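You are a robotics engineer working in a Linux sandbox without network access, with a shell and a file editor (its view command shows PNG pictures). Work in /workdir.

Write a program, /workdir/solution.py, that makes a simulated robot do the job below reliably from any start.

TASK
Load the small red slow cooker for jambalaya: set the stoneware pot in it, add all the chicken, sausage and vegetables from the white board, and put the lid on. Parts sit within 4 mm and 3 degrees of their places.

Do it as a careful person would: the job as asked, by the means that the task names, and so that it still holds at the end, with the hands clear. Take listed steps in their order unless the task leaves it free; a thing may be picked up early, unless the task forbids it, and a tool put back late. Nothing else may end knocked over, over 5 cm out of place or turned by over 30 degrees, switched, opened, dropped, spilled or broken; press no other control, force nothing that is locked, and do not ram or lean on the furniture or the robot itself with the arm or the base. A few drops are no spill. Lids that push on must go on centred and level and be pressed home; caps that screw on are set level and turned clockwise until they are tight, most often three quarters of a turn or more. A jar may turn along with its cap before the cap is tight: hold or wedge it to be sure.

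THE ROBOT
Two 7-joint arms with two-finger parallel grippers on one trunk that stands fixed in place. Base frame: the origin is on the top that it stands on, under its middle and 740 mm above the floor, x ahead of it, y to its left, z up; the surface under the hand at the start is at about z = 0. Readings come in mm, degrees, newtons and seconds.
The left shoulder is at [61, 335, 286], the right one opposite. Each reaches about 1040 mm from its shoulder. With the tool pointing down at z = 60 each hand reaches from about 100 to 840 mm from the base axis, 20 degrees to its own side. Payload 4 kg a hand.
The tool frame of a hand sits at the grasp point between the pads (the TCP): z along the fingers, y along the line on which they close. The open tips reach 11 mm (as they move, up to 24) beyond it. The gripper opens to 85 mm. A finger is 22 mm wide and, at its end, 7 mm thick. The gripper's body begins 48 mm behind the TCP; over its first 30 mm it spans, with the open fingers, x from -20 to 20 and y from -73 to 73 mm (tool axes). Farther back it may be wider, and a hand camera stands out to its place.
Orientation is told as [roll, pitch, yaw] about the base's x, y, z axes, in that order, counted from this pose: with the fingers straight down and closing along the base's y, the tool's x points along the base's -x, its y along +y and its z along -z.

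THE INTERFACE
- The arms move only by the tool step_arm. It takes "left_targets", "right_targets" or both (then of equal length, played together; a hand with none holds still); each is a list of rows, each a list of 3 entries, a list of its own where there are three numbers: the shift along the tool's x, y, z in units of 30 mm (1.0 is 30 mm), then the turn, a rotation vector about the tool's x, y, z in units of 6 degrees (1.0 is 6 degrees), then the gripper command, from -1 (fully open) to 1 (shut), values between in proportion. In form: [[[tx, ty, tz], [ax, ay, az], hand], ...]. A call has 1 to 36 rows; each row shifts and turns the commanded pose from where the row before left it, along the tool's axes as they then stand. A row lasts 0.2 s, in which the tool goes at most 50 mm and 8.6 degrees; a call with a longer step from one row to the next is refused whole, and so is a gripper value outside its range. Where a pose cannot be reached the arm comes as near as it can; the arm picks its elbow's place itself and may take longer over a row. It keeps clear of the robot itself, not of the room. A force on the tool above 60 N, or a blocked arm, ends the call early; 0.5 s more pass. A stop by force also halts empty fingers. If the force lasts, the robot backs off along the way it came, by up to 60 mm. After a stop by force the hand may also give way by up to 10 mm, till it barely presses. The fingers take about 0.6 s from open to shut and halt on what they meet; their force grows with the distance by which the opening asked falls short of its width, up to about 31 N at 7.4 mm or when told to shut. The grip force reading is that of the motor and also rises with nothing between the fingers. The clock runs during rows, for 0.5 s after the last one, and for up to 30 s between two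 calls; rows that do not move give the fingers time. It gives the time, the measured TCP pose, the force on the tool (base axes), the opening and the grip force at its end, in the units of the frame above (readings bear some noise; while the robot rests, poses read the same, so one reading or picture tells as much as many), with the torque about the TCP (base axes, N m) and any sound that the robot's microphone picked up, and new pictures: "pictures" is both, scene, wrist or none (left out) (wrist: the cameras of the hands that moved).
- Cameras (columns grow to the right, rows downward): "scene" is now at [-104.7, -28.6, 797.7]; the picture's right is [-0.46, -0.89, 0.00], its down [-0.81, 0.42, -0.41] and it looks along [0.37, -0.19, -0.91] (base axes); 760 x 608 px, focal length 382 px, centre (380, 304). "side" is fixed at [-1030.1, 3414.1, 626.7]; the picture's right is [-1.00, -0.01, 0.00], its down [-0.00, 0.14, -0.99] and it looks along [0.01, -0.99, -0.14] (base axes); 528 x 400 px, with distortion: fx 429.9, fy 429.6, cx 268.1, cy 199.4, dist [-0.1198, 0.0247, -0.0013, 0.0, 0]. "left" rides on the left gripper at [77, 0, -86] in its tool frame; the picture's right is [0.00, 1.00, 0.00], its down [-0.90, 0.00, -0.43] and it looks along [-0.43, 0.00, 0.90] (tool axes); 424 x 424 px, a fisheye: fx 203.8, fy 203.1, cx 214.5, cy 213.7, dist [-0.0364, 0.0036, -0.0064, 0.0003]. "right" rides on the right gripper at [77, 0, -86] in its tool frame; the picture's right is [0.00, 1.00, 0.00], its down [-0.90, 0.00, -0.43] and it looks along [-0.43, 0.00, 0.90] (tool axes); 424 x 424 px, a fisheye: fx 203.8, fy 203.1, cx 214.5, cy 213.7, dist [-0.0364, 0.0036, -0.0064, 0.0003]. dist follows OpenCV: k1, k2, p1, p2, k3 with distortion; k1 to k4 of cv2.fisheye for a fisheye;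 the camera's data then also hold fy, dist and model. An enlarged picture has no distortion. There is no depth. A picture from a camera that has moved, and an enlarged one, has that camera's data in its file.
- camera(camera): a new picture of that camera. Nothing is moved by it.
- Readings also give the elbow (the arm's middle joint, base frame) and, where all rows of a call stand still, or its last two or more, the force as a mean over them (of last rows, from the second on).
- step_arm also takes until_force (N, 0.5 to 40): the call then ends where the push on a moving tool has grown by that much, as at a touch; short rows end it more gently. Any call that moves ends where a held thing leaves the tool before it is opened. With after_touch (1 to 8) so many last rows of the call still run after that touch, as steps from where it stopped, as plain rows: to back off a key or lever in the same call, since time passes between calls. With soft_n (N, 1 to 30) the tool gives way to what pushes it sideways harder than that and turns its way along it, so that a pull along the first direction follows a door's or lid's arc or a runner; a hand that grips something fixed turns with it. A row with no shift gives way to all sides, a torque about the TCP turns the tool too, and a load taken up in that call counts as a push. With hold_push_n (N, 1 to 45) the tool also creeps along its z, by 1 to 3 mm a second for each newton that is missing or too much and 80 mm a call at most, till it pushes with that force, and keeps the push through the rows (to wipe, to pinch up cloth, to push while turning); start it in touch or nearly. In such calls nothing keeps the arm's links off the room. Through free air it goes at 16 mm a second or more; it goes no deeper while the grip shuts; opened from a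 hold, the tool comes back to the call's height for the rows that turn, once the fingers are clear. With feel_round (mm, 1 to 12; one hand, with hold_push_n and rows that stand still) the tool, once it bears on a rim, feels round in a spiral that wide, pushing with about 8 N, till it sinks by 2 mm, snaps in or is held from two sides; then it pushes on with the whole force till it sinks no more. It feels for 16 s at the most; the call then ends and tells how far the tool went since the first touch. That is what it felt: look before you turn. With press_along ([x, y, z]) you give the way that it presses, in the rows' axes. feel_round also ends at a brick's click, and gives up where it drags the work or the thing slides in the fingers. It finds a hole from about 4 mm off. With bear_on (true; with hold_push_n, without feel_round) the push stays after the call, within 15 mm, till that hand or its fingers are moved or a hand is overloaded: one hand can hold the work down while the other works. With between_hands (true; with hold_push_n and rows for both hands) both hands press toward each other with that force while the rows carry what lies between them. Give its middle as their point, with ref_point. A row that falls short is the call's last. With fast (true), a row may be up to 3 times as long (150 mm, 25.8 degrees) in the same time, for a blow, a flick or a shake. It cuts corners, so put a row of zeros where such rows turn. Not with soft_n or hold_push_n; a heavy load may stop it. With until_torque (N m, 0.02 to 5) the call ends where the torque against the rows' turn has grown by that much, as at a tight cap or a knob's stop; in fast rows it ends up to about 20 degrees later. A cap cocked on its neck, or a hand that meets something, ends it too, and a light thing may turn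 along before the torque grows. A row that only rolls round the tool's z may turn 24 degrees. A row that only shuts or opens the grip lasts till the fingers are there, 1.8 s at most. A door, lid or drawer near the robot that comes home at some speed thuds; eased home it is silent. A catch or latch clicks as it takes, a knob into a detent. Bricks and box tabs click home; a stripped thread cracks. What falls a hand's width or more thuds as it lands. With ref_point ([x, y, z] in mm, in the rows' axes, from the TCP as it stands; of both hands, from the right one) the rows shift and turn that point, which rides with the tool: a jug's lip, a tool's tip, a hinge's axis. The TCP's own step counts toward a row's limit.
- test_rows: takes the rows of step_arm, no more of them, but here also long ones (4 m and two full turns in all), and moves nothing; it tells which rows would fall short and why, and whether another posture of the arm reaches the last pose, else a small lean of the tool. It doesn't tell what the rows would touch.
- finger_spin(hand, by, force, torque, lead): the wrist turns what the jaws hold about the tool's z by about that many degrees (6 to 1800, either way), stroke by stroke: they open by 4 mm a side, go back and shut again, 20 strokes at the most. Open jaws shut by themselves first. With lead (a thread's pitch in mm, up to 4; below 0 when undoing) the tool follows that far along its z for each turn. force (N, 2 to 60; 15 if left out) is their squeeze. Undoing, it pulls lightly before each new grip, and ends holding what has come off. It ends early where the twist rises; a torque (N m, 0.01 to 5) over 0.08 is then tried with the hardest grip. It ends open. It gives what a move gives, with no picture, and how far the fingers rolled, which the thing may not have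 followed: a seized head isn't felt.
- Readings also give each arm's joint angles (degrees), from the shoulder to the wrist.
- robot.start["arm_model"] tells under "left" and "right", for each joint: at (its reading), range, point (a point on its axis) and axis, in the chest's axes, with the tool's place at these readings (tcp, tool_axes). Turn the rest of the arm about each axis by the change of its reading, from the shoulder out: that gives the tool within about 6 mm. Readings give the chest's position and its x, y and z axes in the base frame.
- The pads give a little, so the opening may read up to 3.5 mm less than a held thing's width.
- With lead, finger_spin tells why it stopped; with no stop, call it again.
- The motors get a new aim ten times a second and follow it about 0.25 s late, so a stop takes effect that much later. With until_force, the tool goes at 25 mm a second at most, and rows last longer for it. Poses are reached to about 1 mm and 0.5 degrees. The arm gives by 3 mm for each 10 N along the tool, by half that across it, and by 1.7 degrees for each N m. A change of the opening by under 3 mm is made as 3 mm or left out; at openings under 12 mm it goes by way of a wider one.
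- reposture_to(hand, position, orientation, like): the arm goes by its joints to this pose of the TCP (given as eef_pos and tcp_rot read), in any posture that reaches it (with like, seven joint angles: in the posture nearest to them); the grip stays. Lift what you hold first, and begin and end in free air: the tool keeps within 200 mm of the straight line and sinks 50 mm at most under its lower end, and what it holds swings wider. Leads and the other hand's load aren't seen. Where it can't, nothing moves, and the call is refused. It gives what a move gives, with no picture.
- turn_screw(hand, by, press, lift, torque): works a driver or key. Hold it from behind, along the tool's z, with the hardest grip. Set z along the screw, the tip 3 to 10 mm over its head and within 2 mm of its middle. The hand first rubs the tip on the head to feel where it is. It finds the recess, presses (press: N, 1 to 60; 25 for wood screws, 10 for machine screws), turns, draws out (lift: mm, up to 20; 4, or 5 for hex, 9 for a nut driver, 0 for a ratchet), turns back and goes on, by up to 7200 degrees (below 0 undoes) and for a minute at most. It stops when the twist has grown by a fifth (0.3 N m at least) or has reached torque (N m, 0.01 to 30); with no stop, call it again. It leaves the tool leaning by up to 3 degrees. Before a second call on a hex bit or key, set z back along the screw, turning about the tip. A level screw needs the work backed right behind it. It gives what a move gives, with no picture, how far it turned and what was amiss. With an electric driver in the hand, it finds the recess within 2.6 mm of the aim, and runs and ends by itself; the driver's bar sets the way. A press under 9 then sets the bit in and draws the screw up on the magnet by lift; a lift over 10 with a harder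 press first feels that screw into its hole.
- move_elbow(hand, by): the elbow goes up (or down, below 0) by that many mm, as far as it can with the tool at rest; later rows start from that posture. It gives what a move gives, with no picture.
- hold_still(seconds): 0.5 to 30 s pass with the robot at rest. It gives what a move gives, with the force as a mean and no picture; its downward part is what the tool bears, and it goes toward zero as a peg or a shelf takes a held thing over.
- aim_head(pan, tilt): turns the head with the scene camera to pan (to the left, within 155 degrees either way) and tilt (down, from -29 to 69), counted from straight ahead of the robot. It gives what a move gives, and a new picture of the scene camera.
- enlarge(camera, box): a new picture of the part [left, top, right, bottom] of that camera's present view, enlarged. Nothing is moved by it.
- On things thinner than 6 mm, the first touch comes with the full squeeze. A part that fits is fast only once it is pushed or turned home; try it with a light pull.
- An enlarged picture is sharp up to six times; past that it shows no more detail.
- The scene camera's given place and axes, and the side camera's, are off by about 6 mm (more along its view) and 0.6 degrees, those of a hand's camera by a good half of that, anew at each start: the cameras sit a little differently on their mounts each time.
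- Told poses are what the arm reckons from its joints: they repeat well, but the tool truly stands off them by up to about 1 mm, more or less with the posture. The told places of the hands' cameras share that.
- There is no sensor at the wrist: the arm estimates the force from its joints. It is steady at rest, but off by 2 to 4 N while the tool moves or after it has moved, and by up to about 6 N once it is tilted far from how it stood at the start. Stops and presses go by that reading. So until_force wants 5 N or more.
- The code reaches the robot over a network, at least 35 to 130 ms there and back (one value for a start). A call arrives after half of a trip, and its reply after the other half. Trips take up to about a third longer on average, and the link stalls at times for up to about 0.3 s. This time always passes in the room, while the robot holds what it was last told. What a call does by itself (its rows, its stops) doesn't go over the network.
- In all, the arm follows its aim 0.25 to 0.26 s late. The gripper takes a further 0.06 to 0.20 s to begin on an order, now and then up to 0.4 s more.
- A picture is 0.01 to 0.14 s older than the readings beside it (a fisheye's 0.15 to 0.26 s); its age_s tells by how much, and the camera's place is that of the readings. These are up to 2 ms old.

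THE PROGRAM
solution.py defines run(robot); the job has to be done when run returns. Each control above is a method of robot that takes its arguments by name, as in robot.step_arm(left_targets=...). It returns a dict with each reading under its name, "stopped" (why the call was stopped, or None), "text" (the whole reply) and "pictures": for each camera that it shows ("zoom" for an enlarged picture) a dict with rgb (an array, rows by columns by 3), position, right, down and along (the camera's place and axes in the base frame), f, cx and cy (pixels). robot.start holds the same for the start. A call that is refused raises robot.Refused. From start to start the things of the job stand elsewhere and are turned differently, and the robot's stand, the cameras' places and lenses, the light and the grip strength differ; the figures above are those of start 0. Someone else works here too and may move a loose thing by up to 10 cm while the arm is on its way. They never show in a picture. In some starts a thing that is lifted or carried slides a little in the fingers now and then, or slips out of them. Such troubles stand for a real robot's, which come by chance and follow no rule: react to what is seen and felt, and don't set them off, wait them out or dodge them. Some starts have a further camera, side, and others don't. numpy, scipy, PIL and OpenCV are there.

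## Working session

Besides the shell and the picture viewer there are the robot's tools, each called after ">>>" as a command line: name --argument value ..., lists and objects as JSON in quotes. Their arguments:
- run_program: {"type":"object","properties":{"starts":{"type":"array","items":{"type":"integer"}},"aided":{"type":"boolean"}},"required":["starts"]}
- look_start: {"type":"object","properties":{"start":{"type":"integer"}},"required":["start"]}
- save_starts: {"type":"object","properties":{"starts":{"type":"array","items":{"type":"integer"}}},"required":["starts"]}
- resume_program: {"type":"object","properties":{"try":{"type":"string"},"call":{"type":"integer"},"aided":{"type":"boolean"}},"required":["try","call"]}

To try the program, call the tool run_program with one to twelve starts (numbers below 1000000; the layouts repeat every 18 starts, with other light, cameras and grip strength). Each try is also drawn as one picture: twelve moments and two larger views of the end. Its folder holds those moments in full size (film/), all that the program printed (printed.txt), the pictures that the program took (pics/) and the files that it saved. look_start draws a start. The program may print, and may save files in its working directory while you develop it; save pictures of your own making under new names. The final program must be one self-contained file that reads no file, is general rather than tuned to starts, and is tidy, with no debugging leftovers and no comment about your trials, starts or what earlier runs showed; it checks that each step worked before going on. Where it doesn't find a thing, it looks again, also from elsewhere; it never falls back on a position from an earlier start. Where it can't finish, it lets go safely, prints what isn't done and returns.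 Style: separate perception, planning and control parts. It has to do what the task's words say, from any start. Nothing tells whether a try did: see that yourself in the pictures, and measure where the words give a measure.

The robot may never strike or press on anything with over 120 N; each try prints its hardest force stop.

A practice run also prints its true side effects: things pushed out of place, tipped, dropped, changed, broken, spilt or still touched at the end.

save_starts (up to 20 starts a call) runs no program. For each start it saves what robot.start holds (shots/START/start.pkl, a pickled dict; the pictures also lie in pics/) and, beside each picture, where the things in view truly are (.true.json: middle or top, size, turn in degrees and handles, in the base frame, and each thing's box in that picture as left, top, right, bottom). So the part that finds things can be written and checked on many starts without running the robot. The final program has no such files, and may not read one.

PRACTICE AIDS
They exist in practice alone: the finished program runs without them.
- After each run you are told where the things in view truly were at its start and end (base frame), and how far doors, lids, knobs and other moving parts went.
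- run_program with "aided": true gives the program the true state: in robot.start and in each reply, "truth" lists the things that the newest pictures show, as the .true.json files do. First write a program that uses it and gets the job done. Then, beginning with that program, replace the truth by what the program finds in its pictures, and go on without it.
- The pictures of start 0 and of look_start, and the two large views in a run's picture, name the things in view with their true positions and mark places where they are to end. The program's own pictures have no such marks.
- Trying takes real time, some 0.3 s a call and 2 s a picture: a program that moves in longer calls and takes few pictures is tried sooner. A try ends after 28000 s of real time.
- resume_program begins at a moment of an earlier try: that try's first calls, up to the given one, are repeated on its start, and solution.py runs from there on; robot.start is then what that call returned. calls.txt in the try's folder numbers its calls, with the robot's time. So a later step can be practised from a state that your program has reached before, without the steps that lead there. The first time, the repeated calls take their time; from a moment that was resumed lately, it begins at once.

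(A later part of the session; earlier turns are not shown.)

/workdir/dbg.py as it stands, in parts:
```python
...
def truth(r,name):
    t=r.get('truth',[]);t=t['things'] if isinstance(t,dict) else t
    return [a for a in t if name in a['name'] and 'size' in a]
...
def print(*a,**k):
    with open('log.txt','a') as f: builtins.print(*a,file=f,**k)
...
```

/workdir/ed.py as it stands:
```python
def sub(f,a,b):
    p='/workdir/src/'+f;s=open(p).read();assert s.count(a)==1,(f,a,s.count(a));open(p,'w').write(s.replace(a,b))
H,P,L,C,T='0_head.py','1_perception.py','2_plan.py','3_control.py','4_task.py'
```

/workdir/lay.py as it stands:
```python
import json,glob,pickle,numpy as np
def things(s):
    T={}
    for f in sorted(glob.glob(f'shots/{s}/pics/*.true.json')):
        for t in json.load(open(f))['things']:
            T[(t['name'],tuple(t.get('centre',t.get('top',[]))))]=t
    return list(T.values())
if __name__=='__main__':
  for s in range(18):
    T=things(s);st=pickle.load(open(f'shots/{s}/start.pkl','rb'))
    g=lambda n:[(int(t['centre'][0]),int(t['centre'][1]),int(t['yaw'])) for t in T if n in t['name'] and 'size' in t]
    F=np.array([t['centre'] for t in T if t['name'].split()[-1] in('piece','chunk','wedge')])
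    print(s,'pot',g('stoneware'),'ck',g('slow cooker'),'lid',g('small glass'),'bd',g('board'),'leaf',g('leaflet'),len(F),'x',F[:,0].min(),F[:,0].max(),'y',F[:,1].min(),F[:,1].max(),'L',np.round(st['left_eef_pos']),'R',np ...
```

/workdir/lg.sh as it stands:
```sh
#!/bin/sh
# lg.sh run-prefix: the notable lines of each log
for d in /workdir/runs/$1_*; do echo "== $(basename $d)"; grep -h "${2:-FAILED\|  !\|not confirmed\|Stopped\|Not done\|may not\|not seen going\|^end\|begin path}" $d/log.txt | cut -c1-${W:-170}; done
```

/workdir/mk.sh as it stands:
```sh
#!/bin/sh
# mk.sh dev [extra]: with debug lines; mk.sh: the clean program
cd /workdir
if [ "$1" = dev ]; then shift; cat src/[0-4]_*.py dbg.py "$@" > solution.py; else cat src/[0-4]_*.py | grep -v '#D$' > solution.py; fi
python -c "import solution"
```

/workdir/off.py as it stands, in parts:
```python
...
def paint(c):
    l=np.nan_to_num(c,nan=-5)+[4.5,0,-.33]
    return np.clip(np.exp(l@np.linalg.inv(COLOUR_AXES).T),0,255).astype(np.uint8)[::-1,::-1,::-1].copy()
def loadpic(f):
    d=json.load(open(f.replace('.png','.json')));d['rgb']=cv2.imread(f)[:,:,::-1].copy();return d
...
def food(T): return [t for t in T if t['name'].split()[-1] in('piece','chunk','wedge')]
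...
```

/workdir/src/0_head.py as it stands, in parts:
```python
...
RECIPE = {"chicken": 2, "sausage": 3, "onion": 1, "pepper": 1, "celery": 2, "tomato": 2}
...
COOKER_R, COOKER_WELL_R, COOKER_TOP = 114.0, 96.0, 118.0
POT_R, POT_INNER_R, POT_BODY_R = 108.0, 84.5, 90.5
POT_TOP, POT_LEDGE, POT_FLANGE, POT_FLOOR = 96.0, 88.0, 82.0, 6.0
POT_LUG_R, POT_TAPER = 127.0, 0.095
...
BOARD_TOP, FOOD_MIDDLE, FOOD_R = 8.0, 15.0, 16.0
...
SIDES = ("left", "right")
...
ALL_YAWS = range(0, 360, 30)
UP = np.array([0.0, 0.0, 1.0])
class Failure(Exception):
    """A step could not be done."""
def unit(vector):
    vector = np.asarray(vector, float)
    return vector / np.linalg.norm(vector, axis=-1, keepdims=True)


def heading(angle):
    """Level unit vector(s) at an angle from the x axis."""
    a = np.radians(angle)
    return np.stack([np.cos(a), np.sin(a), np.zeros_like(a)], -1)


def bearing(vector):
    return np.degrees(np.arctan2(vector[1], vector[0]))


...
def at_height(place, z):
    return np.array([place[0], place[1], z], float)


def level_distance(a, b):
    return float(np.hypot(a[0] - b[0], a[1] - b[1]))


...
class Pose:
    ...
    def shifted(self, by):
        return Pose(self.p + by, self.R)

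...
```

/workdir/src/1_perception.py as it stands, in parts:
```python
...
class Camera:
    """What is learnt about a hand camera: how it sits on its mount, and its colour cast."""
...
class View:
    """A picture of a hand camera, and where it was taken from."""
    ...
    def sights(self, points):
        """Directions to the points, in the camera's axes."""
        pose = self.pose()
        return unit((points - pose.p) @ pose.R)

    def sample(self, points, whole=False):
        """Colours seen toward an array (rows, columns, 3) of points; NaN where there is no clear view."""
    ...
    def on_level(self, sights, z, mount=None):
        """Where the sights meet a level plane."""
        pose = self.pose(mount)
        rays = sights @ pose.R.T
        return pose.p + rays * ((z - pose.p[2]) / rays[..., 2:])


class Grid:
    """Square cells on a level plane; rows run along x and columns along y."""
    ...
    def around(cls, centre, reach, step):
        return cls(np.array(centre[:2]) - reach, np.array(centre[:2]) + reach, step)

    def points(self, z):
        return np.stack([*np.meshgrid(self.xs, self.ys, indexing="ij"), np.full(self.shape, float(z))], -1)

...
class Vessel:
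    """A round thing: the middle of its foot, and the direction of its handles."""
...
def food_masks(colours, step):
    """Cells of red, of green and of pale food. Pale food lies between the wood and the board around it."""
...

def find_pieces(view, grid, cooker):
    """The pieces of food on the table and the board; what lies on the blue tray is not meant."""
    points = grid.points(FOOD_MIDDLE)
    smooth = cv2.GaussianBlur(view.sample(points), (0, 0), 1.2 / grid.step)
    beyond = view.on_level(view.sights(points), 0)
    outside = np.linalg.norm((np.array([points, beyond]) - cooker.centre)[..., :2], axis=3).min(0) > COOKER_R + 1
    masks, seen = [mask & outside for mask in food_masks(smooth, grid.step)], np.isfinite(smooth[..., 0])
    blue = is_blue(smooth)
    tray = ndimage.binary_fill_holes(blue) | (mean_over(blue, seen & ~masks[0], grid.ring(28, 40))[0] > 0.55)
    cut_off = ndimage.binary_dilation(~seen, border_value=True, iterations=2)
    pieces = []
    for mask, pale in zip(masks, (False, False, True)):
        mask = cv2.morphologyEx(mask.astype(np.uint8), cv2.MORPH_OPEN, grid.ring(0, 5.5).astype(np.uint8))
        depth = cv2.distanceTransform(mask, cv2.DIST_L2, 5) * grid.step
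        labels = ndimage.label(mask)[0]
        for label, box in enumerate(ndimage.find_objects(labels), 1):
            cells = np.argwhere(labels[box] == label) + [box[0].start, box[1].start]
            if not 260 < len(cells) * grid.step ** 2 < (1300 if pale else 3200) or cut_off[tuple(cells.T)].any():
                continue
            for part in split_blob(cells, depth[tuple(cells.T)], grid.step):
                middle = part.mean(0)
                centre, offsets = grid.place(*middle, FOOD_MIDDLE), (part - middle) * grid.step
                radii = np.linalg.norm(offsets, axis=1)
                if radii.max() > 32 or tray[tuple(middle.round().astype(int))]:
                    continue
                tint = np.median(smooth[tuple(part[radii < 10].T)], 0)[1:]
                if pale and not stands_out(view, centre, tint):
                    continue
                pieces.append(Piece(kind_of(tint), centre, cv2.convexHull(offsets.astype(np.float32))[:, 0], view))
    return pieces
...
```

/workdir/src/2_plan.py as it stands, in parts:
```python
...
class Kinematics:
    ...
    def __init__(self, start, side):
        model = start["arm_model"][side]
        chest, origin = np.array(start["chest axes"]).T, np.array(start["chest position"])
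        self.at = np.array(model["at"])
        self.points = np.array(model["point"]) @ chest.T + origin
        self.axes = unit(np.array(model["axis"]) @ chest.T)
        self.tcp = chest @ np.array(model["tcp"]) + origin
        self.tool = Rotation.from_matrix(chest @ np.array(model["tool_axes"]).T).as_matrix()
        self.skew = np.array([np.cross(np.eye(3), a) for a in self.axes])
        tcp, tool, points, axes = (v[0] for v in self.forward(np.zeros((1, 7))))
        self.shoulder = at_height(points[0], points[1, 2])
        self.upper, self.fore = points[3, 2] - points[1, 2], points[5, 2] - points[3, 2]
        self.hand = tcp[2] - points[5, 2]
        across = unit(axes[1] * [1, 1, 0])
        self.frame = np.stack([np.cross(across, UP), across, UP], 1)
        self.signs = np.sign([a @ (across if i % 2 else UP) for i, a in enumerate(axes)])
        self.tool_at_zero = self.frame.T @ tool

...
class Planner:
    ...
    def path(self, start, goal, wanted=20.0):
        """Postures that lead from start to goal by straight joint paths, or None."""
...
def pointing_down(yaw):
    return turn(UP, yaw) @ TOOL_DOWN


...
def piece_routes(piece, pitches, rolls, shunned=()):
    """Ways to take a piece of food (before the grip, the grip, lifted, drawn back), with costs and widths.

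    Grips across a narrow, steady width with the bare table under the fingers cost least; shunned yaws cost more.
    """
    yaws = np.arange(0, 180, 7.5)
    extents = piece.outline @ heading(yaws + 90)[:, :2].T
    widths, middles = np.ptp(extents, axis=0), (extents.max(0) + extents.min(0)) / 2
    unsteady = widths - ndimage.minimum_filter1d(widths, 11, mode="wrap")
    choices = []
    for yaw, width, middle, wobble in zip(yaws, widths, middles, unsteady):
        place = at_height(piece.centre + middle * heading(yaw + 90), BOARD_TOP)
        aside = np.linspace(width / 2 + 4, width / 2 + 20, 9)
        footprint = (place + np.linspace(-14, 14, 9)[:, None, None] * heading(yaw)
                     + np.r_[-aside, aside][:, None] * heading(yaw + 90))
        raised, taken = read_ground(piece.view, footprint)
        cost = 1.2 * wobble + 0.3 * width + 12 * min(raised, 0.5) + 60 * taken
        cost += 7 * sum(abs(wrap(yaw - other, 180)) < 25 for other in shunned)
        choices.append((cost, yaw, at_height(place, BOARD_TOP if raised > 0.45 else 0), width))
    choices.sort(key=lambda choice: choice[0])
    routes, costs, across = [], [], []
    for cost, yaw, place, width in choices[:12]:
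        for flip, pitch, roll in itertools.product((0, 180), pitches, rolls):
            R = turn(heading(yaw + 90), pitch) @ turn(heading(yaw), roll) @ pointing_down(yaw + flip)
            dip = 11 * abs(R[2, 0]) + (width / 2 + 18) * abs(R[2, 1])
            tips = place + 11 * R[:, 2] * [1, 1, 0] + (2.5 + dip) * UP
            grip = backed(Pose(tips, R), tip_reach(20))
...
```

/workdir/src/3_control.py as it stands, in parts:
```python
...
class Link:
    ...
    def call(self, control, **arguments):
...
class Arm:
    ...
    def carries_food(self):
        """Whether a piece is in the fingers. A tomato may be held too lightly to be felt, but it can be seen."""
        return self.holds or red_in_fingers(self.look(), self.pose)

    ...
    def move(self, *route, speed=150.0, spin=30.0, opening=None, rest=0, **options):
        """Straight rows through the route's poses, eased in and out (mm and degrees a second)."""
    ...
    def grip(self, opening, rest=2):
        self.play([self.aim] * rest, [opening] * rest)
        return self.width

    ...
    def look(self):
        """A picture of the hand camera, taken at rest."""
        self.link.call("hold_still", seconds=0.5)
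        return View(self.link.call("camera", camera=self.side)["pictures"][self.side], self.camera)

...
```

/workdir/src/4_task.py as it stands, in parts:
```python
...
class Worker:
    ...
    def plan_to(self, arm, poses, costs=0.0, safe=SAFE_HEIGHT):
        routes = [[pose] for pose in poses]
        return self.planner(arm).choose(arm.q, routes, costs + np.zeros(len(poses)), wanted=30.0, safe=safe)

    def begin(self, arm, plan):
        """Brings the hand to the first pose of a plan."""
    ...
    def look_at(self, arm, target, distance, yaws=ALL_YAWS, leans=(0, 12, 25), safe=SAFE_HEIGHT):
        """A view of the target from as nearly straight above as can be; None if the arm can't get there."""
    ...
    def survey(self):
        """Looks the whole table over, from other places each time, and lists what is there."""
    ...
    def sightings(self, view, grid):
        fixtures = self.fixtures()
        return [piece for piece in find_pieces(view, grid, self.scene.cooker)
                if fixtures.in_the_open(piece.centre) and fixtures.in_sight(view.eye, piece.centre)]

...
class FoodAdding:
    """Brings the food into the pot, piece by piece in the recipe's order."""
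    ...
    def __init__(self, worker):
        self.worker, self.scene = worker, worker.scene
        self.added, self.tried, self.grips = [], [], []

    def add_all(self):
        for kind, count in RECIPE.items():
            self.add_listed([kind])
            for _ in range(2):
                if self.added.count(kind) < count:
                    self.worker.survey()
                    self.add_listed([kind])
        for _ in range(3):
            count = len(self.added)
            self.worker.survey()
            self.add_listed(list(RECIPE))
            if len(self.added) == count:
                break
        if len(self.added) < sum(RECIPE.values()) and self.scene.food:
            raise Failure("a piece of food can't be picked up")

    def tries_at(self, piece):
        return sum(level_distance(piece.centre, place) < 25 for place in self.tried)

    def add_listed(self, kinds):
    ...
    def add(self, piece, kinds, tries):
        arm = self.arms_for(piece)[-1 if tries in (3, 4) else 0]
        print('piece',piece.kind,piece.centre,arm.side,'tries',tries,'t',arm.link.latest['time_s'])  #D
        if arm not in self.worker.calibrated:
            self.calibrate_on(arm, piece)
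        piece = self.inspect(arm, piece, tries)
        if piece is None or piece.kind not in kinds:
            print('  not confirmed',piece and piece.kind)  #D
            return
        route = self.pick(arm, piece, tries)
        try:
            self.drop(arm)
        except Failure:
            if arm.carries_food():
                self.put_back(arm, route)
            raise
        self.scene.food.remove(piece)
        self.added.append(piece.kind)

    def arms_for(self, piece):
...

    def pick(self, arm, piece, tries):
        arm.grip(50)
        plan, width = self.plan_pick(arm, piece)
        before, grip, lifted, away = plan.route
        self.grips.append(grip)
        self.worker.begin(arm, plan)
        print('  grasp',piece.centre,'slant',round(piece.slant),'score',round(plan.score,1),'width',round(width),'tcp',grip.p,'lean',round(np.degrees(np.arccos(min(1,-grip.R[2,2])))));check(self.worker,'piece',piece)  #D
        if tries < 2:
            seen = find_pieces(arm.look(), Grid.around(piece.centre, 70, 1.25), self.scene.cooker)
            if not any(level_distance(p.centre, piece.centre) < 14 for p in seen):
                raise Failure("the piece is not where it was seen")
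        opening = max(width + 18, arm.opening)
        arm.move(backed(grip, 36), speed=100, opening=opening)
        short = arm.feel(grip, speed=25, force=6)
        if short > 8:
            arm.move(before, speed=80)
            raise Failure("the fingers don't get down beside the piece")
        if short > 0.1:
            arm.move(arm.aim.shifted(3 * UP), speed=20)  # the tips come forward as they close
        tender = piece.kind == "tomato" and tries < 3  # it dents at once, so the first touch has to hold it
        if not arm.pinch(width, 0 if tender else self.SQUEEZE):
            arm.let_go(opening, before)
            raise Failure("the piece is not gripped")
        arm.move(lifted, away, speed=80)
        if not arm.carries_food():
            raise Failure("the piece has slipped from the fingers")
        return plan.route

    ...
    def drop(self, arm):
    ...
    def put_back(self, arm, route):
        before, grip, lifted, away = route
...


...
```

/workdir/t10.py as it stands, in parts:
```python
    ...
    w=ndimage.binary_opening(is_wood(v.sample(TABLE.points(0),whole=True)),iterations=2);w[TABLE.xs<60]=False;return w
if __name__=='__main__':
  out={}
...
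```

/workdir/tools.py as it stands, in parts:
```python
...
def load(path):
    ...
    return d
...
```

```bash
cd /workdir && ls -d runs/0[234]*_start* | wc -l; for d in runs/0[234]*_start*; do [ -f $d/log.txt ] && grep -A1 "thud" $d/log.txt | cut -c1-60,100-215 | sed "s|^|$(basename $d) |"; done | head -60; cat exp.py | head -40
```

```text
86
020_start7     ! 275 step_arm heard: thud | stopped in row 5 (right hanommanded pose is now the measured one
020_start7   begin path 0 score 20.4 stopped in row 5 (right hand): thed pose is now the measured one r 483.2 [298.7, -191.2, 194.6] [0.1, 0.0, -180.0] err [0. 0.] F [0.5, -0.2, 2.7] M [-
024_start9     ! 218 step_arm heard: thud | stopped in row 14 (right hacommanded pose is now the measured one
024_start9   begin path 0 score 28.1 stopped in row 14 (right hand): thed pose is now the measured one r 363.2 [359.6, -35.7, 213.7] [-0.2, 0.2, -166.7] err [0. 0.] F [0.7, 1.3, 1.1] M [-
025_start11     ! 555 step_arm heard: thud | stopped in row 9 (left handmmanded pose is now the measured one
025_start11   begin path 0 score 17.8 stopped in row 9 (left hand): the  pose is now the measured one l 969.7 [268.8, -325.5, 194.4] [0.0, -0.2, 60.3] err [0. 0.] F [2.7, 0.1, 1.1] M [0.2,
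025_start14     ! 266 step_arm heard: thud | stopped in row 7 (right hanommanded pose is now the measured one
025_start14   begin path 0 score 29.0 stopped in row 7 (right hand): thed pose is now the measured one r 449.0 [197.0, -36.1, 202.3] [-3.5, 18.3, -30.2] err [0. 0.] F [1.8, 3.3, -1.3] M [-
025_start15     ! 189 step_arm heard: thud
025_start15   grasp [490.1 193.3  15. ] slant 1 score 11.1 width 30 tcp 
025_start15 --
025_start15     ! 288 step_arm heard: thud | stopped in row 7 (right hanommanded pose is now the measured one
025_start15   begin path 0 score 28.7 stopped in row 7 (right hand): thed pose is now the measured one r 509.4 [260.3, 26.1, 199.7] [0.3, 0.2, -42.5] err [0. 0.] F [-0.4, 2.3, 0.2] M [-0.4
037_start74     ! 507 step_arm heard: thud | stopped in row 8 (right hanommanded pose is now the measured one
037_start74   begin path 0 score 28.2 stopped in row 8 (right hand): thed pose is now the measured one r 770.1 [341.0, -207.5, 206.1] [-0.4, -0.3, 129.1] err [0. 0.] F [-1.5, -1.3, -1.0] M
038_start63     ! 119 step_arm heard: thud | stopped in row 10 (right hacommanded pose is now the measured one
038_start63   begin path 0 score 28.9 stopped in row 10 (right hand): thed pose is now the measured one r 205.0 [314.3, -48.2, 213.0] [0.4, 0.3, -48.0] err [0. 0.] F [0.3, 1.5, 1.0] M [-0.
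038_start63 --
038_start63     ! 614 step_arm heard: thud
038_start63   stands (0.45, array([-0.4, -2.1, 92.5]), 108.3)
039_start79     ! 607 step_arm heard: thud
039_start79   stands (0.54, array([ 0.4, -0.4,  3. ]), 96.9)
041_start77     ! 126 step_arm heard: thud | stopped in row 8 (right hanommanded pose is now the measured one
041_start77   begin path 0 score 28.7 stopped in row 8 (right hand): thed pose is now the measured one r 219.9 [153.6, -17.0, 203.3] [1.2, -8.4, -138.2] err [0. 0.] F [0.3, -1.5, 1.1] M [0
FoodAdding.add_all=lambda s:None
_lr=lid_routes;ST={'n':0}
def lid_routes(lid,pot):
    ST['n']+=1
    if ST['n']==1:
        k=int(abs(pot.centre[1])//50)%4;off=(7,12,20,30)[k]*heading(40.+100*k);print('OFF',off)
        pot=Vessel(pot.centre+off)
    return _lr(lid,pot)
_move=Arm.move
def move(s,*r,**k):
    t=_move(s,*r,**k)
    if ST['n']==1 and len(r)==2 and k.get('speed')==90 and s.holds: s.grip(45,3);return 'left'
    return t
Arm.move=move
```

```bash
cd /workdir && cat > exp.py <<'E'
_hover=FoodAdding.hover;ST={'n':0,'kinds':[]}
RNG=np.random.default_rng(5)
def hover(s,arm):
    ST['n']+=1
    if ST['n']%2==1 and ST['n']<16:
        c=s.scene.pot.centre;d=unit((arm.aim.p-c)*[1,1,0]);r=RNG.uniform(85,135)+ (c[1]%7-3)
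        poses=[Pose(at_height(c+r*d,205),pointing_down(y)) for y in ALL_YAWS]
        s.worker.begin(arm,s.worker.plan_to(arm,poses))
        arm.grip(50,3);arm.link.call('hold_still',seconds=2)
        arm.move(arm.aim.shifted(80*UP));arm.look()
        T=[t for t in truth(arm.link.seen,'') if any(k in t['name'] for k in RECIPE)]
        print('DROP r',round(r),'bearing',round(bearing(d)),[(t['name'][:5],round(level_distance(t['centre'],c)),round(t['centre'][2])) for t in T if 70<level_distance(t['centre'],c)<190 or t['centre'][2]>95])
        raise Failure('forced slip')
    return _hover(s,arm)
FoodAdding.hover=hover
E
./mk.sh dev exp.py
```

```text
(no output)
```

>>> run_program --starts '[94,95,96]' --aided true

```text
start 94: the program ran to its end; ended at 1903 s after 1178 calls; force stops 0; side effects: none; picture: runs/044_start94/film.png
truly, at the start (base frame, mm): small red slow cooker middle [356.0, -290.0, 59.0], turned -90.0 degrees; black stoneware pot middle [368.0, -611.0, 48.0], turned 26.0 degrees; chicken piece middle [505.0, 79.0, 12.0], turned -125.0 degrees; chicken piece middle [75.0, 91.0, 12.0], turned 89.0 degrees; tomato chunk middle [130.0, 200.0, 10.0], turned 83.0 degrees; tomato chunk middle [104.0, -101.0, 10.0], turned -60.0 degrees; celery piece middle [318.0, 143.0, 9.0], turned 97.0 degrees; celery piece middle [172.0, -258.0, 9.0], turned -1.0 degrees; bell pepper piece middle [178.0, -68.0, 9.0], turned -2.0 degrees; onion wedge middle [372.0, -27.0, 18.0], turned 30.0 degrees; sausage piece middle [294.0, -50.0, 20.0], turned 90.0 degrees; sausage piece middle [412.0, 115.0, 16.0], turned 128.0 degrees; sausage piece middle [294.0, 0.0, 20.0], turned 64.0 degrees; small glass lid middle [548.0, -149.0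, 26.0], turned -100.0 degrees; shrimp platter leaflet middle [642.0, 185.0, 133.0], turned -90.0 degrees; cooked shrimp middle [449.0, 209.0, 16.0], turned -5.0 degrees
truly, at the end (base frame, mm): small red slow cooker middle [356.0, -290.0, 59.0], turned -90.0 degrees; black stoneware pot middle [349.0, -290.0, 84.0], turned 90.0 degrees; chicken piece middle [367.0, -166.0, 146.0], turned 120.0 degrees; chicken piece middle [339.0, -274.0, 54.0], turned 26.0 degrees; tomato chunk middle [319.0, -336.0, 52.0], turned -63.0 degrees; tomato chunk middle [315.0, -257.0, 58.0], turned -120.0 degrees; celery piece middle [376.0, -324.0, 59.0], turned -61.0 degrees; celery piece middle [294.0, -303.0, 51.0], turned 126.0 degrees; bell pepper piece middle [350.0, -333.0, 51.0], turned -89.0 degrees; sausage piece middle [372.0, -253.0, 54.0], turned 59.0 degrees; sausage piece middle [386.0, -291.0, 54.0], turned 124.0 degrees; sausage piece middle [329.0, -182.0, 144.0], turned 59.0 degrees; small glass lid middle [548.0, -149.0, 26.0], turned -100.0 degrees; small cooker dial middle [227.0, -290.0, 49.0], turned to 0.0 degrees (shut 0.0, open 180.0); blue shrimp platter middle [368.0, 580.0, 12.0], turned -90.0 degrees
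truly, parts that move: small cooker dial turns from 0 (shut) to 180 (open) degrees: 0 at the start, 0 to 0 on the way, 0 at the end

start 95: the program ran to its end; ended at 2050 s after 1164 calls; force stops 0; side effects: none; picture: runs/044_start95/film.png
truly, at the start (base frame, mm): small red slow cooker middle [355.0, -290.0, 59.0], turned -90.0 degrees; black stoneware pot middle [315.0, -614.0, 48.0], turned 31.0 degrees; chicken piece middle [57.0, 84.0, 12.0], turned -43.0 degrees; chicken piece middle [391.0, -87.0, 20.0], turned 104.0 degrees; tomato chunk middle [126.0, -92.0, 10.0], turned -82.0 degrees; tomato chunk middle [221.0, 86.0, 18.0], turned 12.0 degrees; celery piece middle [351.0, 103.0, 17.0], turned -122.0 degrees; celery piece middle [471.0, 21.0, 9.0], turned -62.0 degrees; bell pepper piece middle [233.0, 154.0, 14.0], turned -68.0 degrees; onion wedge middle [282.0, -71.0, 18.0], turned 56.0 degrees; sausage piece middle [114.0, -192.0, 12.0], turned 169.0 degrees; sausage piece middle [444.0, 96.0, 12.0], turned 12.0 degrees; sausage piece middle [52.0, -83.0, 12.0], turned -147.0 degrees; small glass lid middle [548.0, -142.0, 26.0], turned -95.0 degrees; small cooker dial middle [226.0, -289.0, 49.0], turned to 0.0 degrees (shut 0.0, open 180.0); jambalaya leaflet middle [642.0, -476.0, 133.0], turned -90.0 degrees
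truly, at the end (base frame, mm): small red slow cooker middle [355.0, -290.0, 59.0], turned -90.0 degrees; black stoneware pot middle [346.0, -290.0, 84.0], turned 90.0 degrees; chicken piece middle [333.0, -292.0, 54.0], turned -86.0 degrees; chicken piece middle [368.0, -296.0, 54.0], turned 28.0 degrees; tomato chunk middle [293.0, -326.0, 57.0], turned -46.0 degrees; celery piece middle [379.0, -333.0, 51.0], turned -168.0 degrees; celery piece middle [402.0, -158.0, 9.0], turned -10.0 degrees; bell pepper piece middle [345.0, -338.0, 51.0], turned 90.0 degrees; onion wedge middle [353.0, -272.0, 59.0], turned 44.0 degrees; sausage piece middle [330.0, -258.0, 56.0], turned -58.0 degrees; sausage piece middle [373.0, -249.0, 54.0], turned -15.0 degrees; small glass lid middle [346.0, -290.0, 150.0], turned -94.0 degrees; small cooker dial middle [226.0, -289.0, 49.0], turned to 0.0 degrees (shut 0.0, open 180.0); blue shrimp platter middle [368.0, 580.0, 12.0], turned -90.0 degrees
truly, parts that move: small cooker dial turns from 0 (shut) to 180 (open) degrees: 0 at the start, 0 to 0 on the way, 0 at the end

start 96: the program ran to its end; ended at 2022 s after 1234 calls; force stops 0; side effects: none; picture: runs/044_start96/film.png
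truly, at the start (base frame, mm): small red slow cooker middle [306.0, -240.0, 59.0], turned -90.0 degrees; black stoneware pot middle [263.0, -520.0, 48.0], turned 11.0 degrees; chicken piece middle [165.0, 113.0, 20.0], turned -58.0 degrees; chicken piece middle [417.0, 168.0, 12.0], turned 123.0 degrees; tomato chunk middle [300.0, -74.0, 18.0], turned 97.0 degrees; tomato chunk middle [92.0, -33.0, 10.0], turned 65.0 degrees; celery piece middle [232.0, -53.0, 17.0], turned 49.0 degrees; celery piece middle [98.0, 196.0, 9.0], turned 39.0 degrees; bell pepper piece middle [449.0, 106.0, 9.0], turned 134.0 degrees; onion wedge middle [103.0, 25.0, 10.0], turned -88.0 degrees; sausage piece middle [241.0, 6.0, 20.0], turned -115.0 degrees; sausage piece middle [93.0, -147.0, 12.0], turned -33.0 degrees; sausage piece middle [8.0, 120.0, 12.0], turned 89.0 degrees; small glass lid middle [541.0, -111.0, 26.0], turned -87.0 degrees; jambalaya leaflet middle [586.0, -452.0, 133.0], turned -94.0 degrees; shrimp platter leaflet middle [592.0, 235.0, 133.0], turned -90.0 degrees
truly, at the end (base frame, mm): small red slow cooker middle [306.0, -240.0, 59.0], turned -90.0 degrees; black stoneware pot middle [298.0, -240.0, 84.0], turned 90.0 degrees; chicken piece middle [278.0, -226.0, 59.0], turned -92.0 degrees; tomato chunk middle [311.0, -124.0, 142.0], turned 29.0 degrees; tomato chunk middle [296.0, -255.0, 56.0], turned 68.0 degrees; celery piece middle [310.0, -225.0, 69.0], turned -5.0 degrees; bell pepper piece middle [312.0, -223.0, 51.0], turned -176.0 degrees; onion wedge middle [254.0, -200.0, 51.0], turned 163.0 degrees; sausage piece middle [347.0, -212.0, 54.0], turned 178.0 degrees; sausage piece middle [300.0, -194.0, 54.0], turned 0.0 degrees;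 small glass lid middle [541.0, -111.0, 26.0], turned -87.0 degrees; cooked shrimp middle [219.0, 425.0, 16.0], turned -20.0 degrees; blue shrimp platter middle [318.0, 630.0, 12.0], turned -90.0 degrees; jambalaya leaflet middle [586.0, -452.0, 133.0], turned -94.0 degrees; small cooker dial middle [177.0, -240.0, 49.0], turned to 0.0 degrees (shut 0.0, open 180.0); cooked shrimp middle [218.0, 342.0, 16.0], turned 20.0 degrees
truly, parts that move: small cooker dial turns from 0 (shut) to 180 (open) degrees: 0 at the start, 0 to 0 on the way, 0 at the end
```

```bash
cd /workdir && W=170 ./lg.sh 044 "DROP\|FAILED piece the\|FAILED put\|Stopped\|Not done\|may not\|not seen going\|^end\|lid on"
```

```text
== 044_start94
DROP r 125 bearing 67 [('celer', 181, 9)]
DROP r 125 bearing 81 [('chick', 126, 146), ('celer', 181, 9)]
DROP r 111 bearing 101 [('chick', 126, 146), ('celer', 181, 9), ('sausa', 111, 144)]
DROP r 99 bearing 89 [('chick', 126, 146), ('celer', 181, 9), ('sausa', 111, 144)]
DROP r 88 bearing 152 [('chick', 126, 146), ('sausa', 111, 144)]
DROP r 104 bearing 135 [('chick', 126, 146), ('sausa', 111, 144)]
5 piece(s) of the recipe were not seen going in, and none is left on the table.
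FAILED put_on the pot is not seen
FAILED put_on the pot is not seen
FAILED put_on the pot is not seen
FAILED put_on the pot is not seen
Stopped, as the pot is not seen.
Not done: putting the lid on.
end 1902.5 ['chicken', 'sausage', 'sausage', 'pepper', 'celery', 'tomato']
== 044_start95
FAILED put_in the pot is not where it was seen
DROP r 126 bearing 78 []
DROP r 126 bearing 125 []
DROP r 112 bearing 149 []
DROP r 100 bearing 148 []
DROP r 89 bearing 105 []
DROP r 105 bearing 68 [('celer', 105, 141)]
DROP r 106 bearing 135 [('celer', 105, 141)]
4 piece(s) of the recipe were not seen going in, and none is left on the table.
FAILED put_on the lid doesn't sink into the pot
lid on [-0.7 -0.3  0.5] 0.99 90.9
end 2049.6 ['chicken', 'chicken', 'sausage', 'sausage', 'pepper', 'celery', 'tomato']
== 044_start96
DROP r 128 bearing 111 [('chick', 170, 12), ('tomat', 166, 18)]
DROP r 128 bearing 134 [('tomat', 166, 18)]
FAILED piece the piece is not where it was seen
DROP r 113 bearing 146 []
DROP r 102 bearing 103 [('tomat', 166, 18), ('sausa', 101, 144)]
DROP r 90 bearing 121 [('tomat', 166, 18), ('sausa', 101, 144)]
DROP r 107 bearing 110 [('tomat', 166, 18), ('celer', 107, 165), ('sausa', 101, 144)]
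DROP r 108 bearing 89 [('tomat', 116, 142), ('celer', 107, 165), ('sausa', 101, 144)]
4 piece(s) of the recipe were not seen going in, and none is left on the table.
FAILED put_on the pot is not seen
FAILED put_on the pot is not seen
FAILED put_on the pot is not seen
FAILED put_on the pot is not seen
Stopped, as the pot is not seen.
Not done: putting the lid on.
end 2022.1 ['chicken', 'chicken', 'sausage', 'sausage', 'pepper', 'celery', 'tomato']
```

```bash
cd /workdir && cat pic.py off.py; ls runs/044_start96/pics | tail -5; grep -n "pot circle" runs/044_start96/log.txt | tail -3; grep -c camera runs/044_start96/calls.txt
```

```text
import sys,glob,os,re
# pic.py rundir call [n]: the last n hand pictures taken before that call
d,c=sys.argv[1],int(sys.argv[2]);n=int(sys.argv[3]) if len(sys.argv)>3 else 1
calls=[l.split() for l in open(d+'/calls.txt')];k=sum(1 for x in calls if x[3]=='camera' and int(x[0])<=c)
fs=[f for f in sorted(glob.glob(d+'/pics/*.png'),key=lambda f:int(os.path.basename(f).split('_')[0])) if not os.path.basename(f).startswith('000')]
print(*fs[max(k-n,0):k])
import numpy as np,cv2,os,pickle,json,glob,time
exec(''.join(l for n in('0_head','1_perception','2_plan','3_control','4_task') for l in open(f'/workdir/src/{n}.py') if os.environ.get('D') and 'print' in l or not l.rstrip().endswith('#D')))
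from lay import things
np.set_printoptions(precision=1,suppress=True,linewidth=200)
STARTS=sorted(int(s) for s in os.listdir('/workdir/shots'))
def start(s): return pickle.load(open(f'/workdir/shots/{s}/start.pkl','rb'))
def alltrue(s):
    T={}
    for k in STARTS:
        if k%18==s%18:
            for t in things(k):
                if 'size' in t and not any(n==t['name'] and np.linalg.norm(np.array(c)-t['centre'])<6 for n,c in T): T[(t['name'],tuple(t['centre']))]=t
    return list(T.values())
def tr(T,n): return [t for t in T if n in t['name']]
def paint(c):
    l=np.nan_to_num(c,nan=-5)+[4.5,0,-.33]
    return np.clip(np.exp(l@np.linalg.inv(COLOUR_AXES).T),0,255).astype(np.uint8)[::-1,::-1,::-1].copy()
def loadpic(f):
    d=json.load(open(f.replace('.png','.json')));d['rgb']=cv2.imread(f)[:,:,::-1].copy();return d
def loadrun(d):
    s=int(d.split('start')[-1]);cams={h:Camera() for h in SIDES};out=[]
    fs=[f for f in sorted(glob.glob(d+'/pics/*.png'),key=lambda f:int(os.path.basename(f).split('_')[0])) if f.endswith(('left.png','right.png'))]
    m=json.load(open(d+'/meta.json'));tags=['start']*2+m['tags']
    for f,t in zip(fs,tags):
        h='left' if 'left' in f else 'right';v=View(loadpic(f),cams[h]);v.tag=t;v.side=h;v.file=f;out.append(v)
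    return s,out,m['things']
RUNS=[d for d in sorted(glob.glob('/workdir/runs/01[123]_*')) if os.path.exists(d+'/meta.json')]
def food(T): return [t for t in T if t['name'].split()[-1] in('piece','chunk','wedge')]
class FakeRobot:
    Refused=RuntimeError
    def __init__(s,st): s.start=st
def truescene(s,walls,seated=True):
    T=alltrue(s);k=tr(T,'slow cooker')[0];kc=at_height(k['centre'],0)+8*heading(k['yaw']-90);p=tr(T,'stoneware')[0];sc=Scene(walls)
    sc.cooker=Vessel(kc,k['yaw']);sc.pot=Vessel(kc+POT_SEAT*UP,k['yaw']) if seated else Vessel(at_height(p['centre'],0),p['yaw'])
    sc.lid=Vessel(at_height(tr(T,'small glass')[0]['centre'],0))
    for l in tr(T,'leaflet'):
        m=at_height(l['centre'],0)-90*heading(l['yaw']+90);h=210*heading(l['yaw']+180);sc.leaflets.append((m-h,m+h))
    return sc,food(T)
969_right.png
972_right.json
972_right.png
976_right.json
976_right.png
282:  pot circle (0.83, array([ 297.9, -239.9,  128.5]), 108.0)
285:  pot circle (0.74, array([ 298.3, -239.5,  128.5]), 108.3)
288:  pot circle (0.83, array([ 298.1, -239.7,  128.5]), 107.9)
237
```

```bash
cd /workdir && cat > t15.py <<'E'
from off import *
import sys
C={'044_start94':(349,-290),'044_start95':(346,-290),'044_start96':(298,-240)}
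def potviews(d,c):
    cams={h:Camera() for h in SIDES};out=[]
    fs=[f for f in sorted(glob.glob(d+'/pics/*.png'),key=lambda f:int(os.path.basename(f).split('_')[0])) if f.endswith(('left.png','right.png'))]
    for f in fs:
        j=json.load(open(f.replace('.png','.json')));h='left' if 'left' in f else 'right'
        if os.path.basename(f).startswith('000'): View(loadpic(f),cams[h])
        elif level_distance(j['position'],c)<15 and abs(j['position'][2]-377)<8:
            v=View(loadpic(f),cams[h]);v.file=f;out.append(v)
    return out
if __name__=='__main__':
    ims=[]
    for d,c in C.items():
        vs=potviews('runs/'+d,c);print(d,[os.path.basename(v.file) for v in vs])
        v=vs[1];ims.append(np.vstack([cv2.imread(v.file),paint(v.sample(Grid.around(c,169.2,0.8).points(144)))[:424,:424]]))
    cv2.imwrite('v/rim.png',np.hstack(ims))
E
python t15.py
```

```text
044_start94 ['095_right.png', '1066_right.png', '1072_right.png', '1108_right.png', '1114_right.png', '1153_right.png', '1159_right.png', '1195_right.png', '1201_right.png', '1239_right.png', '1245_right.png']
044_start95 ['169_right.png', '180_right.png', '1156_right.png', '1213_right.png']
044_start96 ['097_right.png', '109_right.png', '1132_right.png', '1138_right.png', '1174_right.png', '1180_right.png', '1217_right.png', '1223_right.png', '1255_right.png', '1262_right.png', '1297_right.png', '1303_right.png']
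```

View /workdir/v/rim.png

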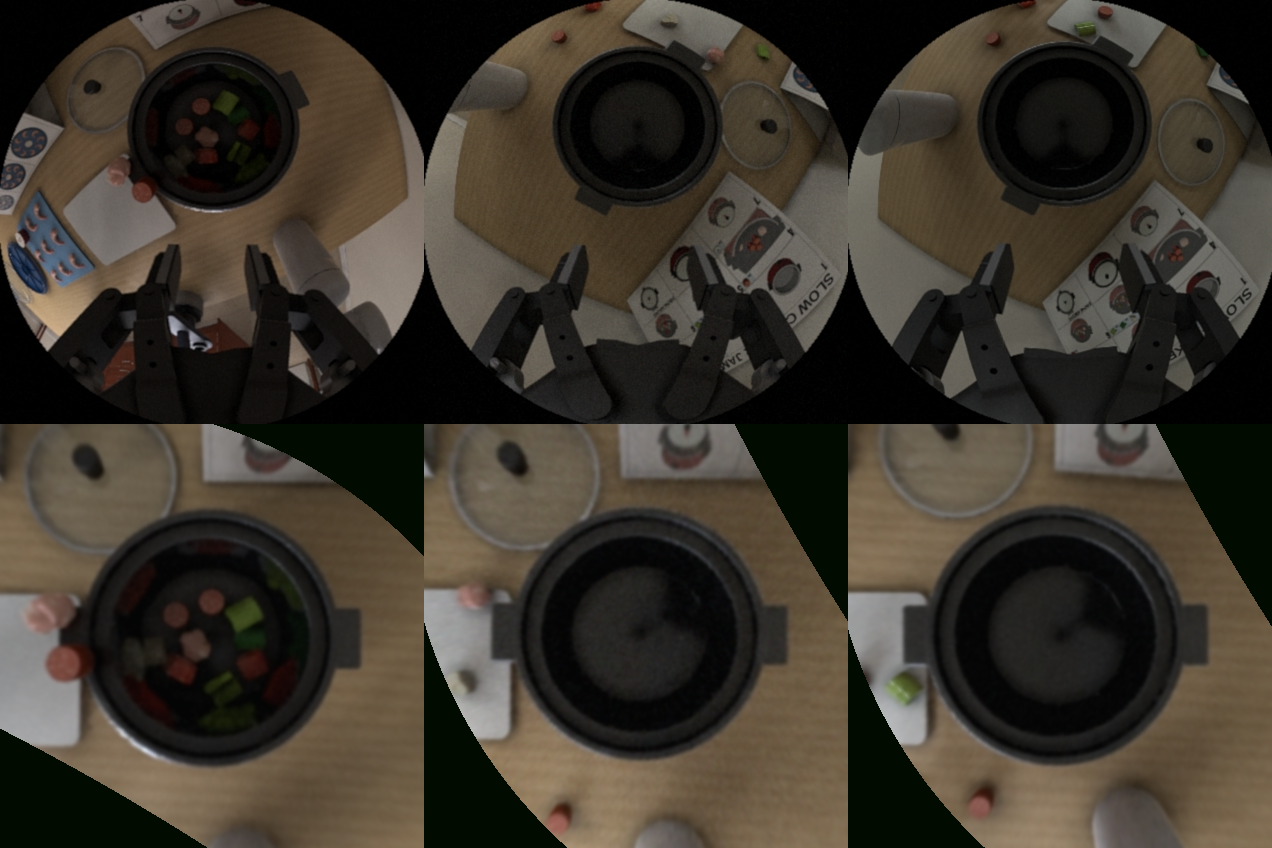

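```bash
cd /workdir && cp -r src src_bak_044 && python - <<'E'
from ed import *
sub(P,'''def find_pieces(view, grid, cooker):
    """The pieces of food on the table and the board; what lies on the blue tray is not meant."""
    points = grid.points(FOOD_MIDDLE)
    smooth = cv2.GaussianBlur(view.sample(points), (0, 0), 1.2 / grid.step)
    beyond = view.on_level(view.sights(points), 0)
    outside = np.linalg.norm((np.array([points, beyond]) - cooker.centre)[..., :2], axis=3).min(0) > COOKER_R + 1
    masks, seen = [mask & outside for mask in food_masks(smooth, grid.step)], np.isfinite(smooth[..., 0])
''','''def pieces_on_table(view, grid, cooker):
    points = grid.points(FOOD_MIDDLE)
    beyond = view.on_level(view.sights(points), 0)
    outside = np.linalg.norm((np.array([points, beyond]) - cooker.centre)[..., :2], axis=3).min(0) > COOKER_R + 1
    return find_pieces(view, grid, FOOD_MIDDLE, outside)


def pieces_on_rim(view, pot, on_table):
    """The pieces on the pot's rim and lugs, from a view above its middle that may also show those on the table."""
    grid, z = Grid.around(pot.centre, POT_LUG_R + 60, 1.25), pot.centre[2] + POT_TOP + FOOD_MIDDLE
    outside = np.linalg.norm((grid.points(z) - pot.centre)[..., :2], axis=2) > POT_INNER_R - 5
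    behind = [view.on_level(view.sights(piece.centre), z) for piece in on_table]
    return [piece for piece in find_pieces(view, grid, z, outside)
            if level_distance(piece.centre, pot.centre) < POT_LUG_R + 8
            and all(level_distance(piece.centre, place) > 12 for place in behind)]


def find_pieces(view, grid, z, allowed):
    """The pieces of food at this height in the allowed cells; what lies on the blue tray is not meant."""
    smooth = cv2.GaussianBlur(view.sample(grid.points(z)), (0, 0), 1.2 / grid.step)
    masks, seen = [mask & allowed for mask in food_masks(smooth, grid.step)], np.isfinite(smooth[..., 0])
''')
sub(P,"grid.place(*middle, FOOD_MIDDLE)","grid.place(*middle, z)")
sub(L,'''    choices = []
    for yaw, width, middle, wobble in zip(yaws, widths, middles, unsteady):
        place = at_height(piece.centre + middle * heading(yaw + 90), BOARD_TOP)
''','''    choices, floor = [], piece.centre[2] - FOOD_MIDDLE
    for yaw, width, middle, wobble in zip(yaws, widths, middles, unsteady):
        place = at_height(piece.centre + middle * heading(yaw + 90), max(floor, BOARD_TOP))
''')
sub(L,"at_height(place, BOARD_TOP if raised > 0.45 else 0), width))","place if raised > 0.45 else at_height(place, floor), width))")
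sub(T,"for piece in find_pieces(view, grid, self.scene.cooker)","for piece in pieces_on_table(view, grid, self.scene.cooker)")
sub(T,'''            for _ in range(2):
                if self.added.count(kind) < count:
                    self.worker.survey()
                    self.add_listed([kind])
        for _ in range(3):
            count = len(self.added)
            self.worker.survey()
            self.add_listed(list(RECIPE))
            if len(self.added) == count:
                break
''','''            for _ in range(2):
                if self.added.count(kind) < count:
                    self.search([kind])
        for _ in range(3):
            count = len(self.added)
            self.search(list(RECIPE))
            if len(self.added) == count:
                break
''')
sub(T,'''    def tries_at(self, piece):''','''    def search(self, kinds):
        """Looks for further pieces on the table and, once one has been lost on the way, on the pot's rim."""
        self.worker.survey()
        if self.lost:
            self.clear_rim()
        self.add_listed(kinds)

    def clear_rim(self):
        arm = self.worker.main
        for tries in range(self.TRIES):
            view = self.worker.look_at(arm, self.scene.pot.centre + POT_TOP * UP, 280)
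            pieces = pieces_on_rim(view, self.scene.pot, self.scene.food) if view else []
            print('rim',[(p.kind,p.centre-self.scene.pot.centre) for p in pieces])  #D
            if not pieces:
                return
            with contextlib.suppress(Failure):
                self.bring(arm, pieces[0], recheck=False, gently=tries < 3)

    def tries_at(self, piece):''')
sub(T,'''        route = self.pick(arm, piece, tries)
        try:
            self.drop(arm)
        except Failure:
            if arm.carries_food():
                self.put_back(arm, route)
            raise
        self.scene.food.remove(piece)
        self.added.append(piece.kind)
''','''        self.bring(arm, piece, recheck=tries < 2, gently=tries < 3)
        self.scene.food.remove(piece)

    def bring(self, arm, piece, recheck, gently):
        route = self.pick(arm, piece, recheck, gently)
        try:
            self.drop(arm)
        except Failure:
            if arm.carries_food():
                self.put_back(arm, route)
            else:
                self.lost = True
            raise
        self.added.append(piece.kind)
''')
sub(T,"self.added, self.tried, self.grips = [], [], []","self.added, self.tried, self.grips, self.lost = [], [], [], False")
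sub(T,"def pick(self, arm, piece, tries):","def pick(self, arm, piece, recheck, gently):")
sub(T,'''        if tries < 2:
            seen = find_pieces(arm.look()''','''        if recheck:
            seen = pieces_on_table(arm.look()''')
sub(T,'''tender = piece.kind == "tomato" and tries < 3  #''','''tender = gently and piece.kind == "tomato"  #''')
E
cat >> t15.py <<'E'
    for d,c in C.items():
        for v in potviews('runs/'+d,c)[:5]:
            print(v.file[5:],[(p.kind,(p.centre[:2]-c).round(),round(level_distance(p.centre,c))) for p in pieces_on_rim(v,Vessel(np.r_[c,36.]),[])])
E
python t15.py
```

```text
044_start94 ['095_right.png', '1066_right.png', '1072_right.png', '1108_right.png', '1114_right.png', '1153_right.png', '1159_right.png', '1195_right.png', '1201_right.png', '1239_right.png', '1245_right.png']
044_start95 ['169_right.png', '180_right.png', '1156_right.png', '1213_right.png']
044_start96 ['097_right.png', '109_right.png', '1132_right.png', '1138_right.png', '1174_right.png', '1180_right.png', '1217_right.png', '1223_right.png', '1255_right.png', '1262_right.png', '1297_right.png', '1303_right.png']
044_start94/pics/095_right.png [('celery', array([-112.,   16.]), 113)]
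044_start94/pics/1066_right.png [('sausage', array([-21., 112.]), 114), ('chicken', array([ 17., 126.]), 127)]
044_start94/pics/1072_right.png [('sausage', array([-20., 114.]), 115), ('chicken', array([ 18., 128.]), 129)]
044_start94/pics/1108_right.png [('sausage', array([-22., 109.]), 111), ('chicken', array([ 16., 122.]), 123)]
044_start94/pics/1114_right.png [('sausage', array([-22., 109.]), 111), ('chicken', array([ 16., 121.]), 123)]
044_start95/pics/169_right.png [('chicken', array([ 32., 128.]), 132)]
044_start95/pics/180_right.png [('chicken', array([ 31., 128.]), 132)]
044_start95/pics/1156_right.png [('celery', array([34., 92.]), 98)]
044_start95/pics/1213_right.png []
044_start96/pics/097_right.png [('celery', array([-39., 124.]), 130)]
044_start96/pics/109_right.png [('celery', array([-41., 123.]), 129)]
044_start96/pics/1132_right.png [('sausage', array([-13.,  98.]), 99), ('tomato', array([ 14., 114.]), 115), ('celery', array([-41., 107.]), 114)]
044_start96/pics/1138_right.png [('tomato', array([ 13., 114.]), 115), ('celery', array([-41., 106.]), 114)]
044_start96/pics/1174_right.png [('celery', array([-39., 107.]), 114)]
```

```bash
cd /workdir && sed -i 's/r=RNG.uniform(85,135)+ (c\[1\]%7-3)/r=RNG.uniform(92,118)+ (c[1]%7-3);d=heading(RNG.uniform(60,130))/; s/ST\[.n.\]<16/ST["n"]<22/' exp.py && ./mk.sh dev exp.py && cat exp.py | head -7
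```

```text
_hover=FoodAdding.hover;ST={'n':0,'kinds':[]}
RNG=np.random.default_rng(5)
def hover(s,arm):
    ST['n']+=1
    if ST['n']%2==1 and ST["n"]<22:
        c=s.scene.pot.centre;d=unit((arm.aim.p-c)*[1,1,0]);r=RNG.uniform(92,118)+ (c[1]%7-3);d=heading(RNG.uniform(60,130))
        poses=[Pose(at_height(c+r*d,205),pointing_down(y)) for y in ALL_YAWS]
```

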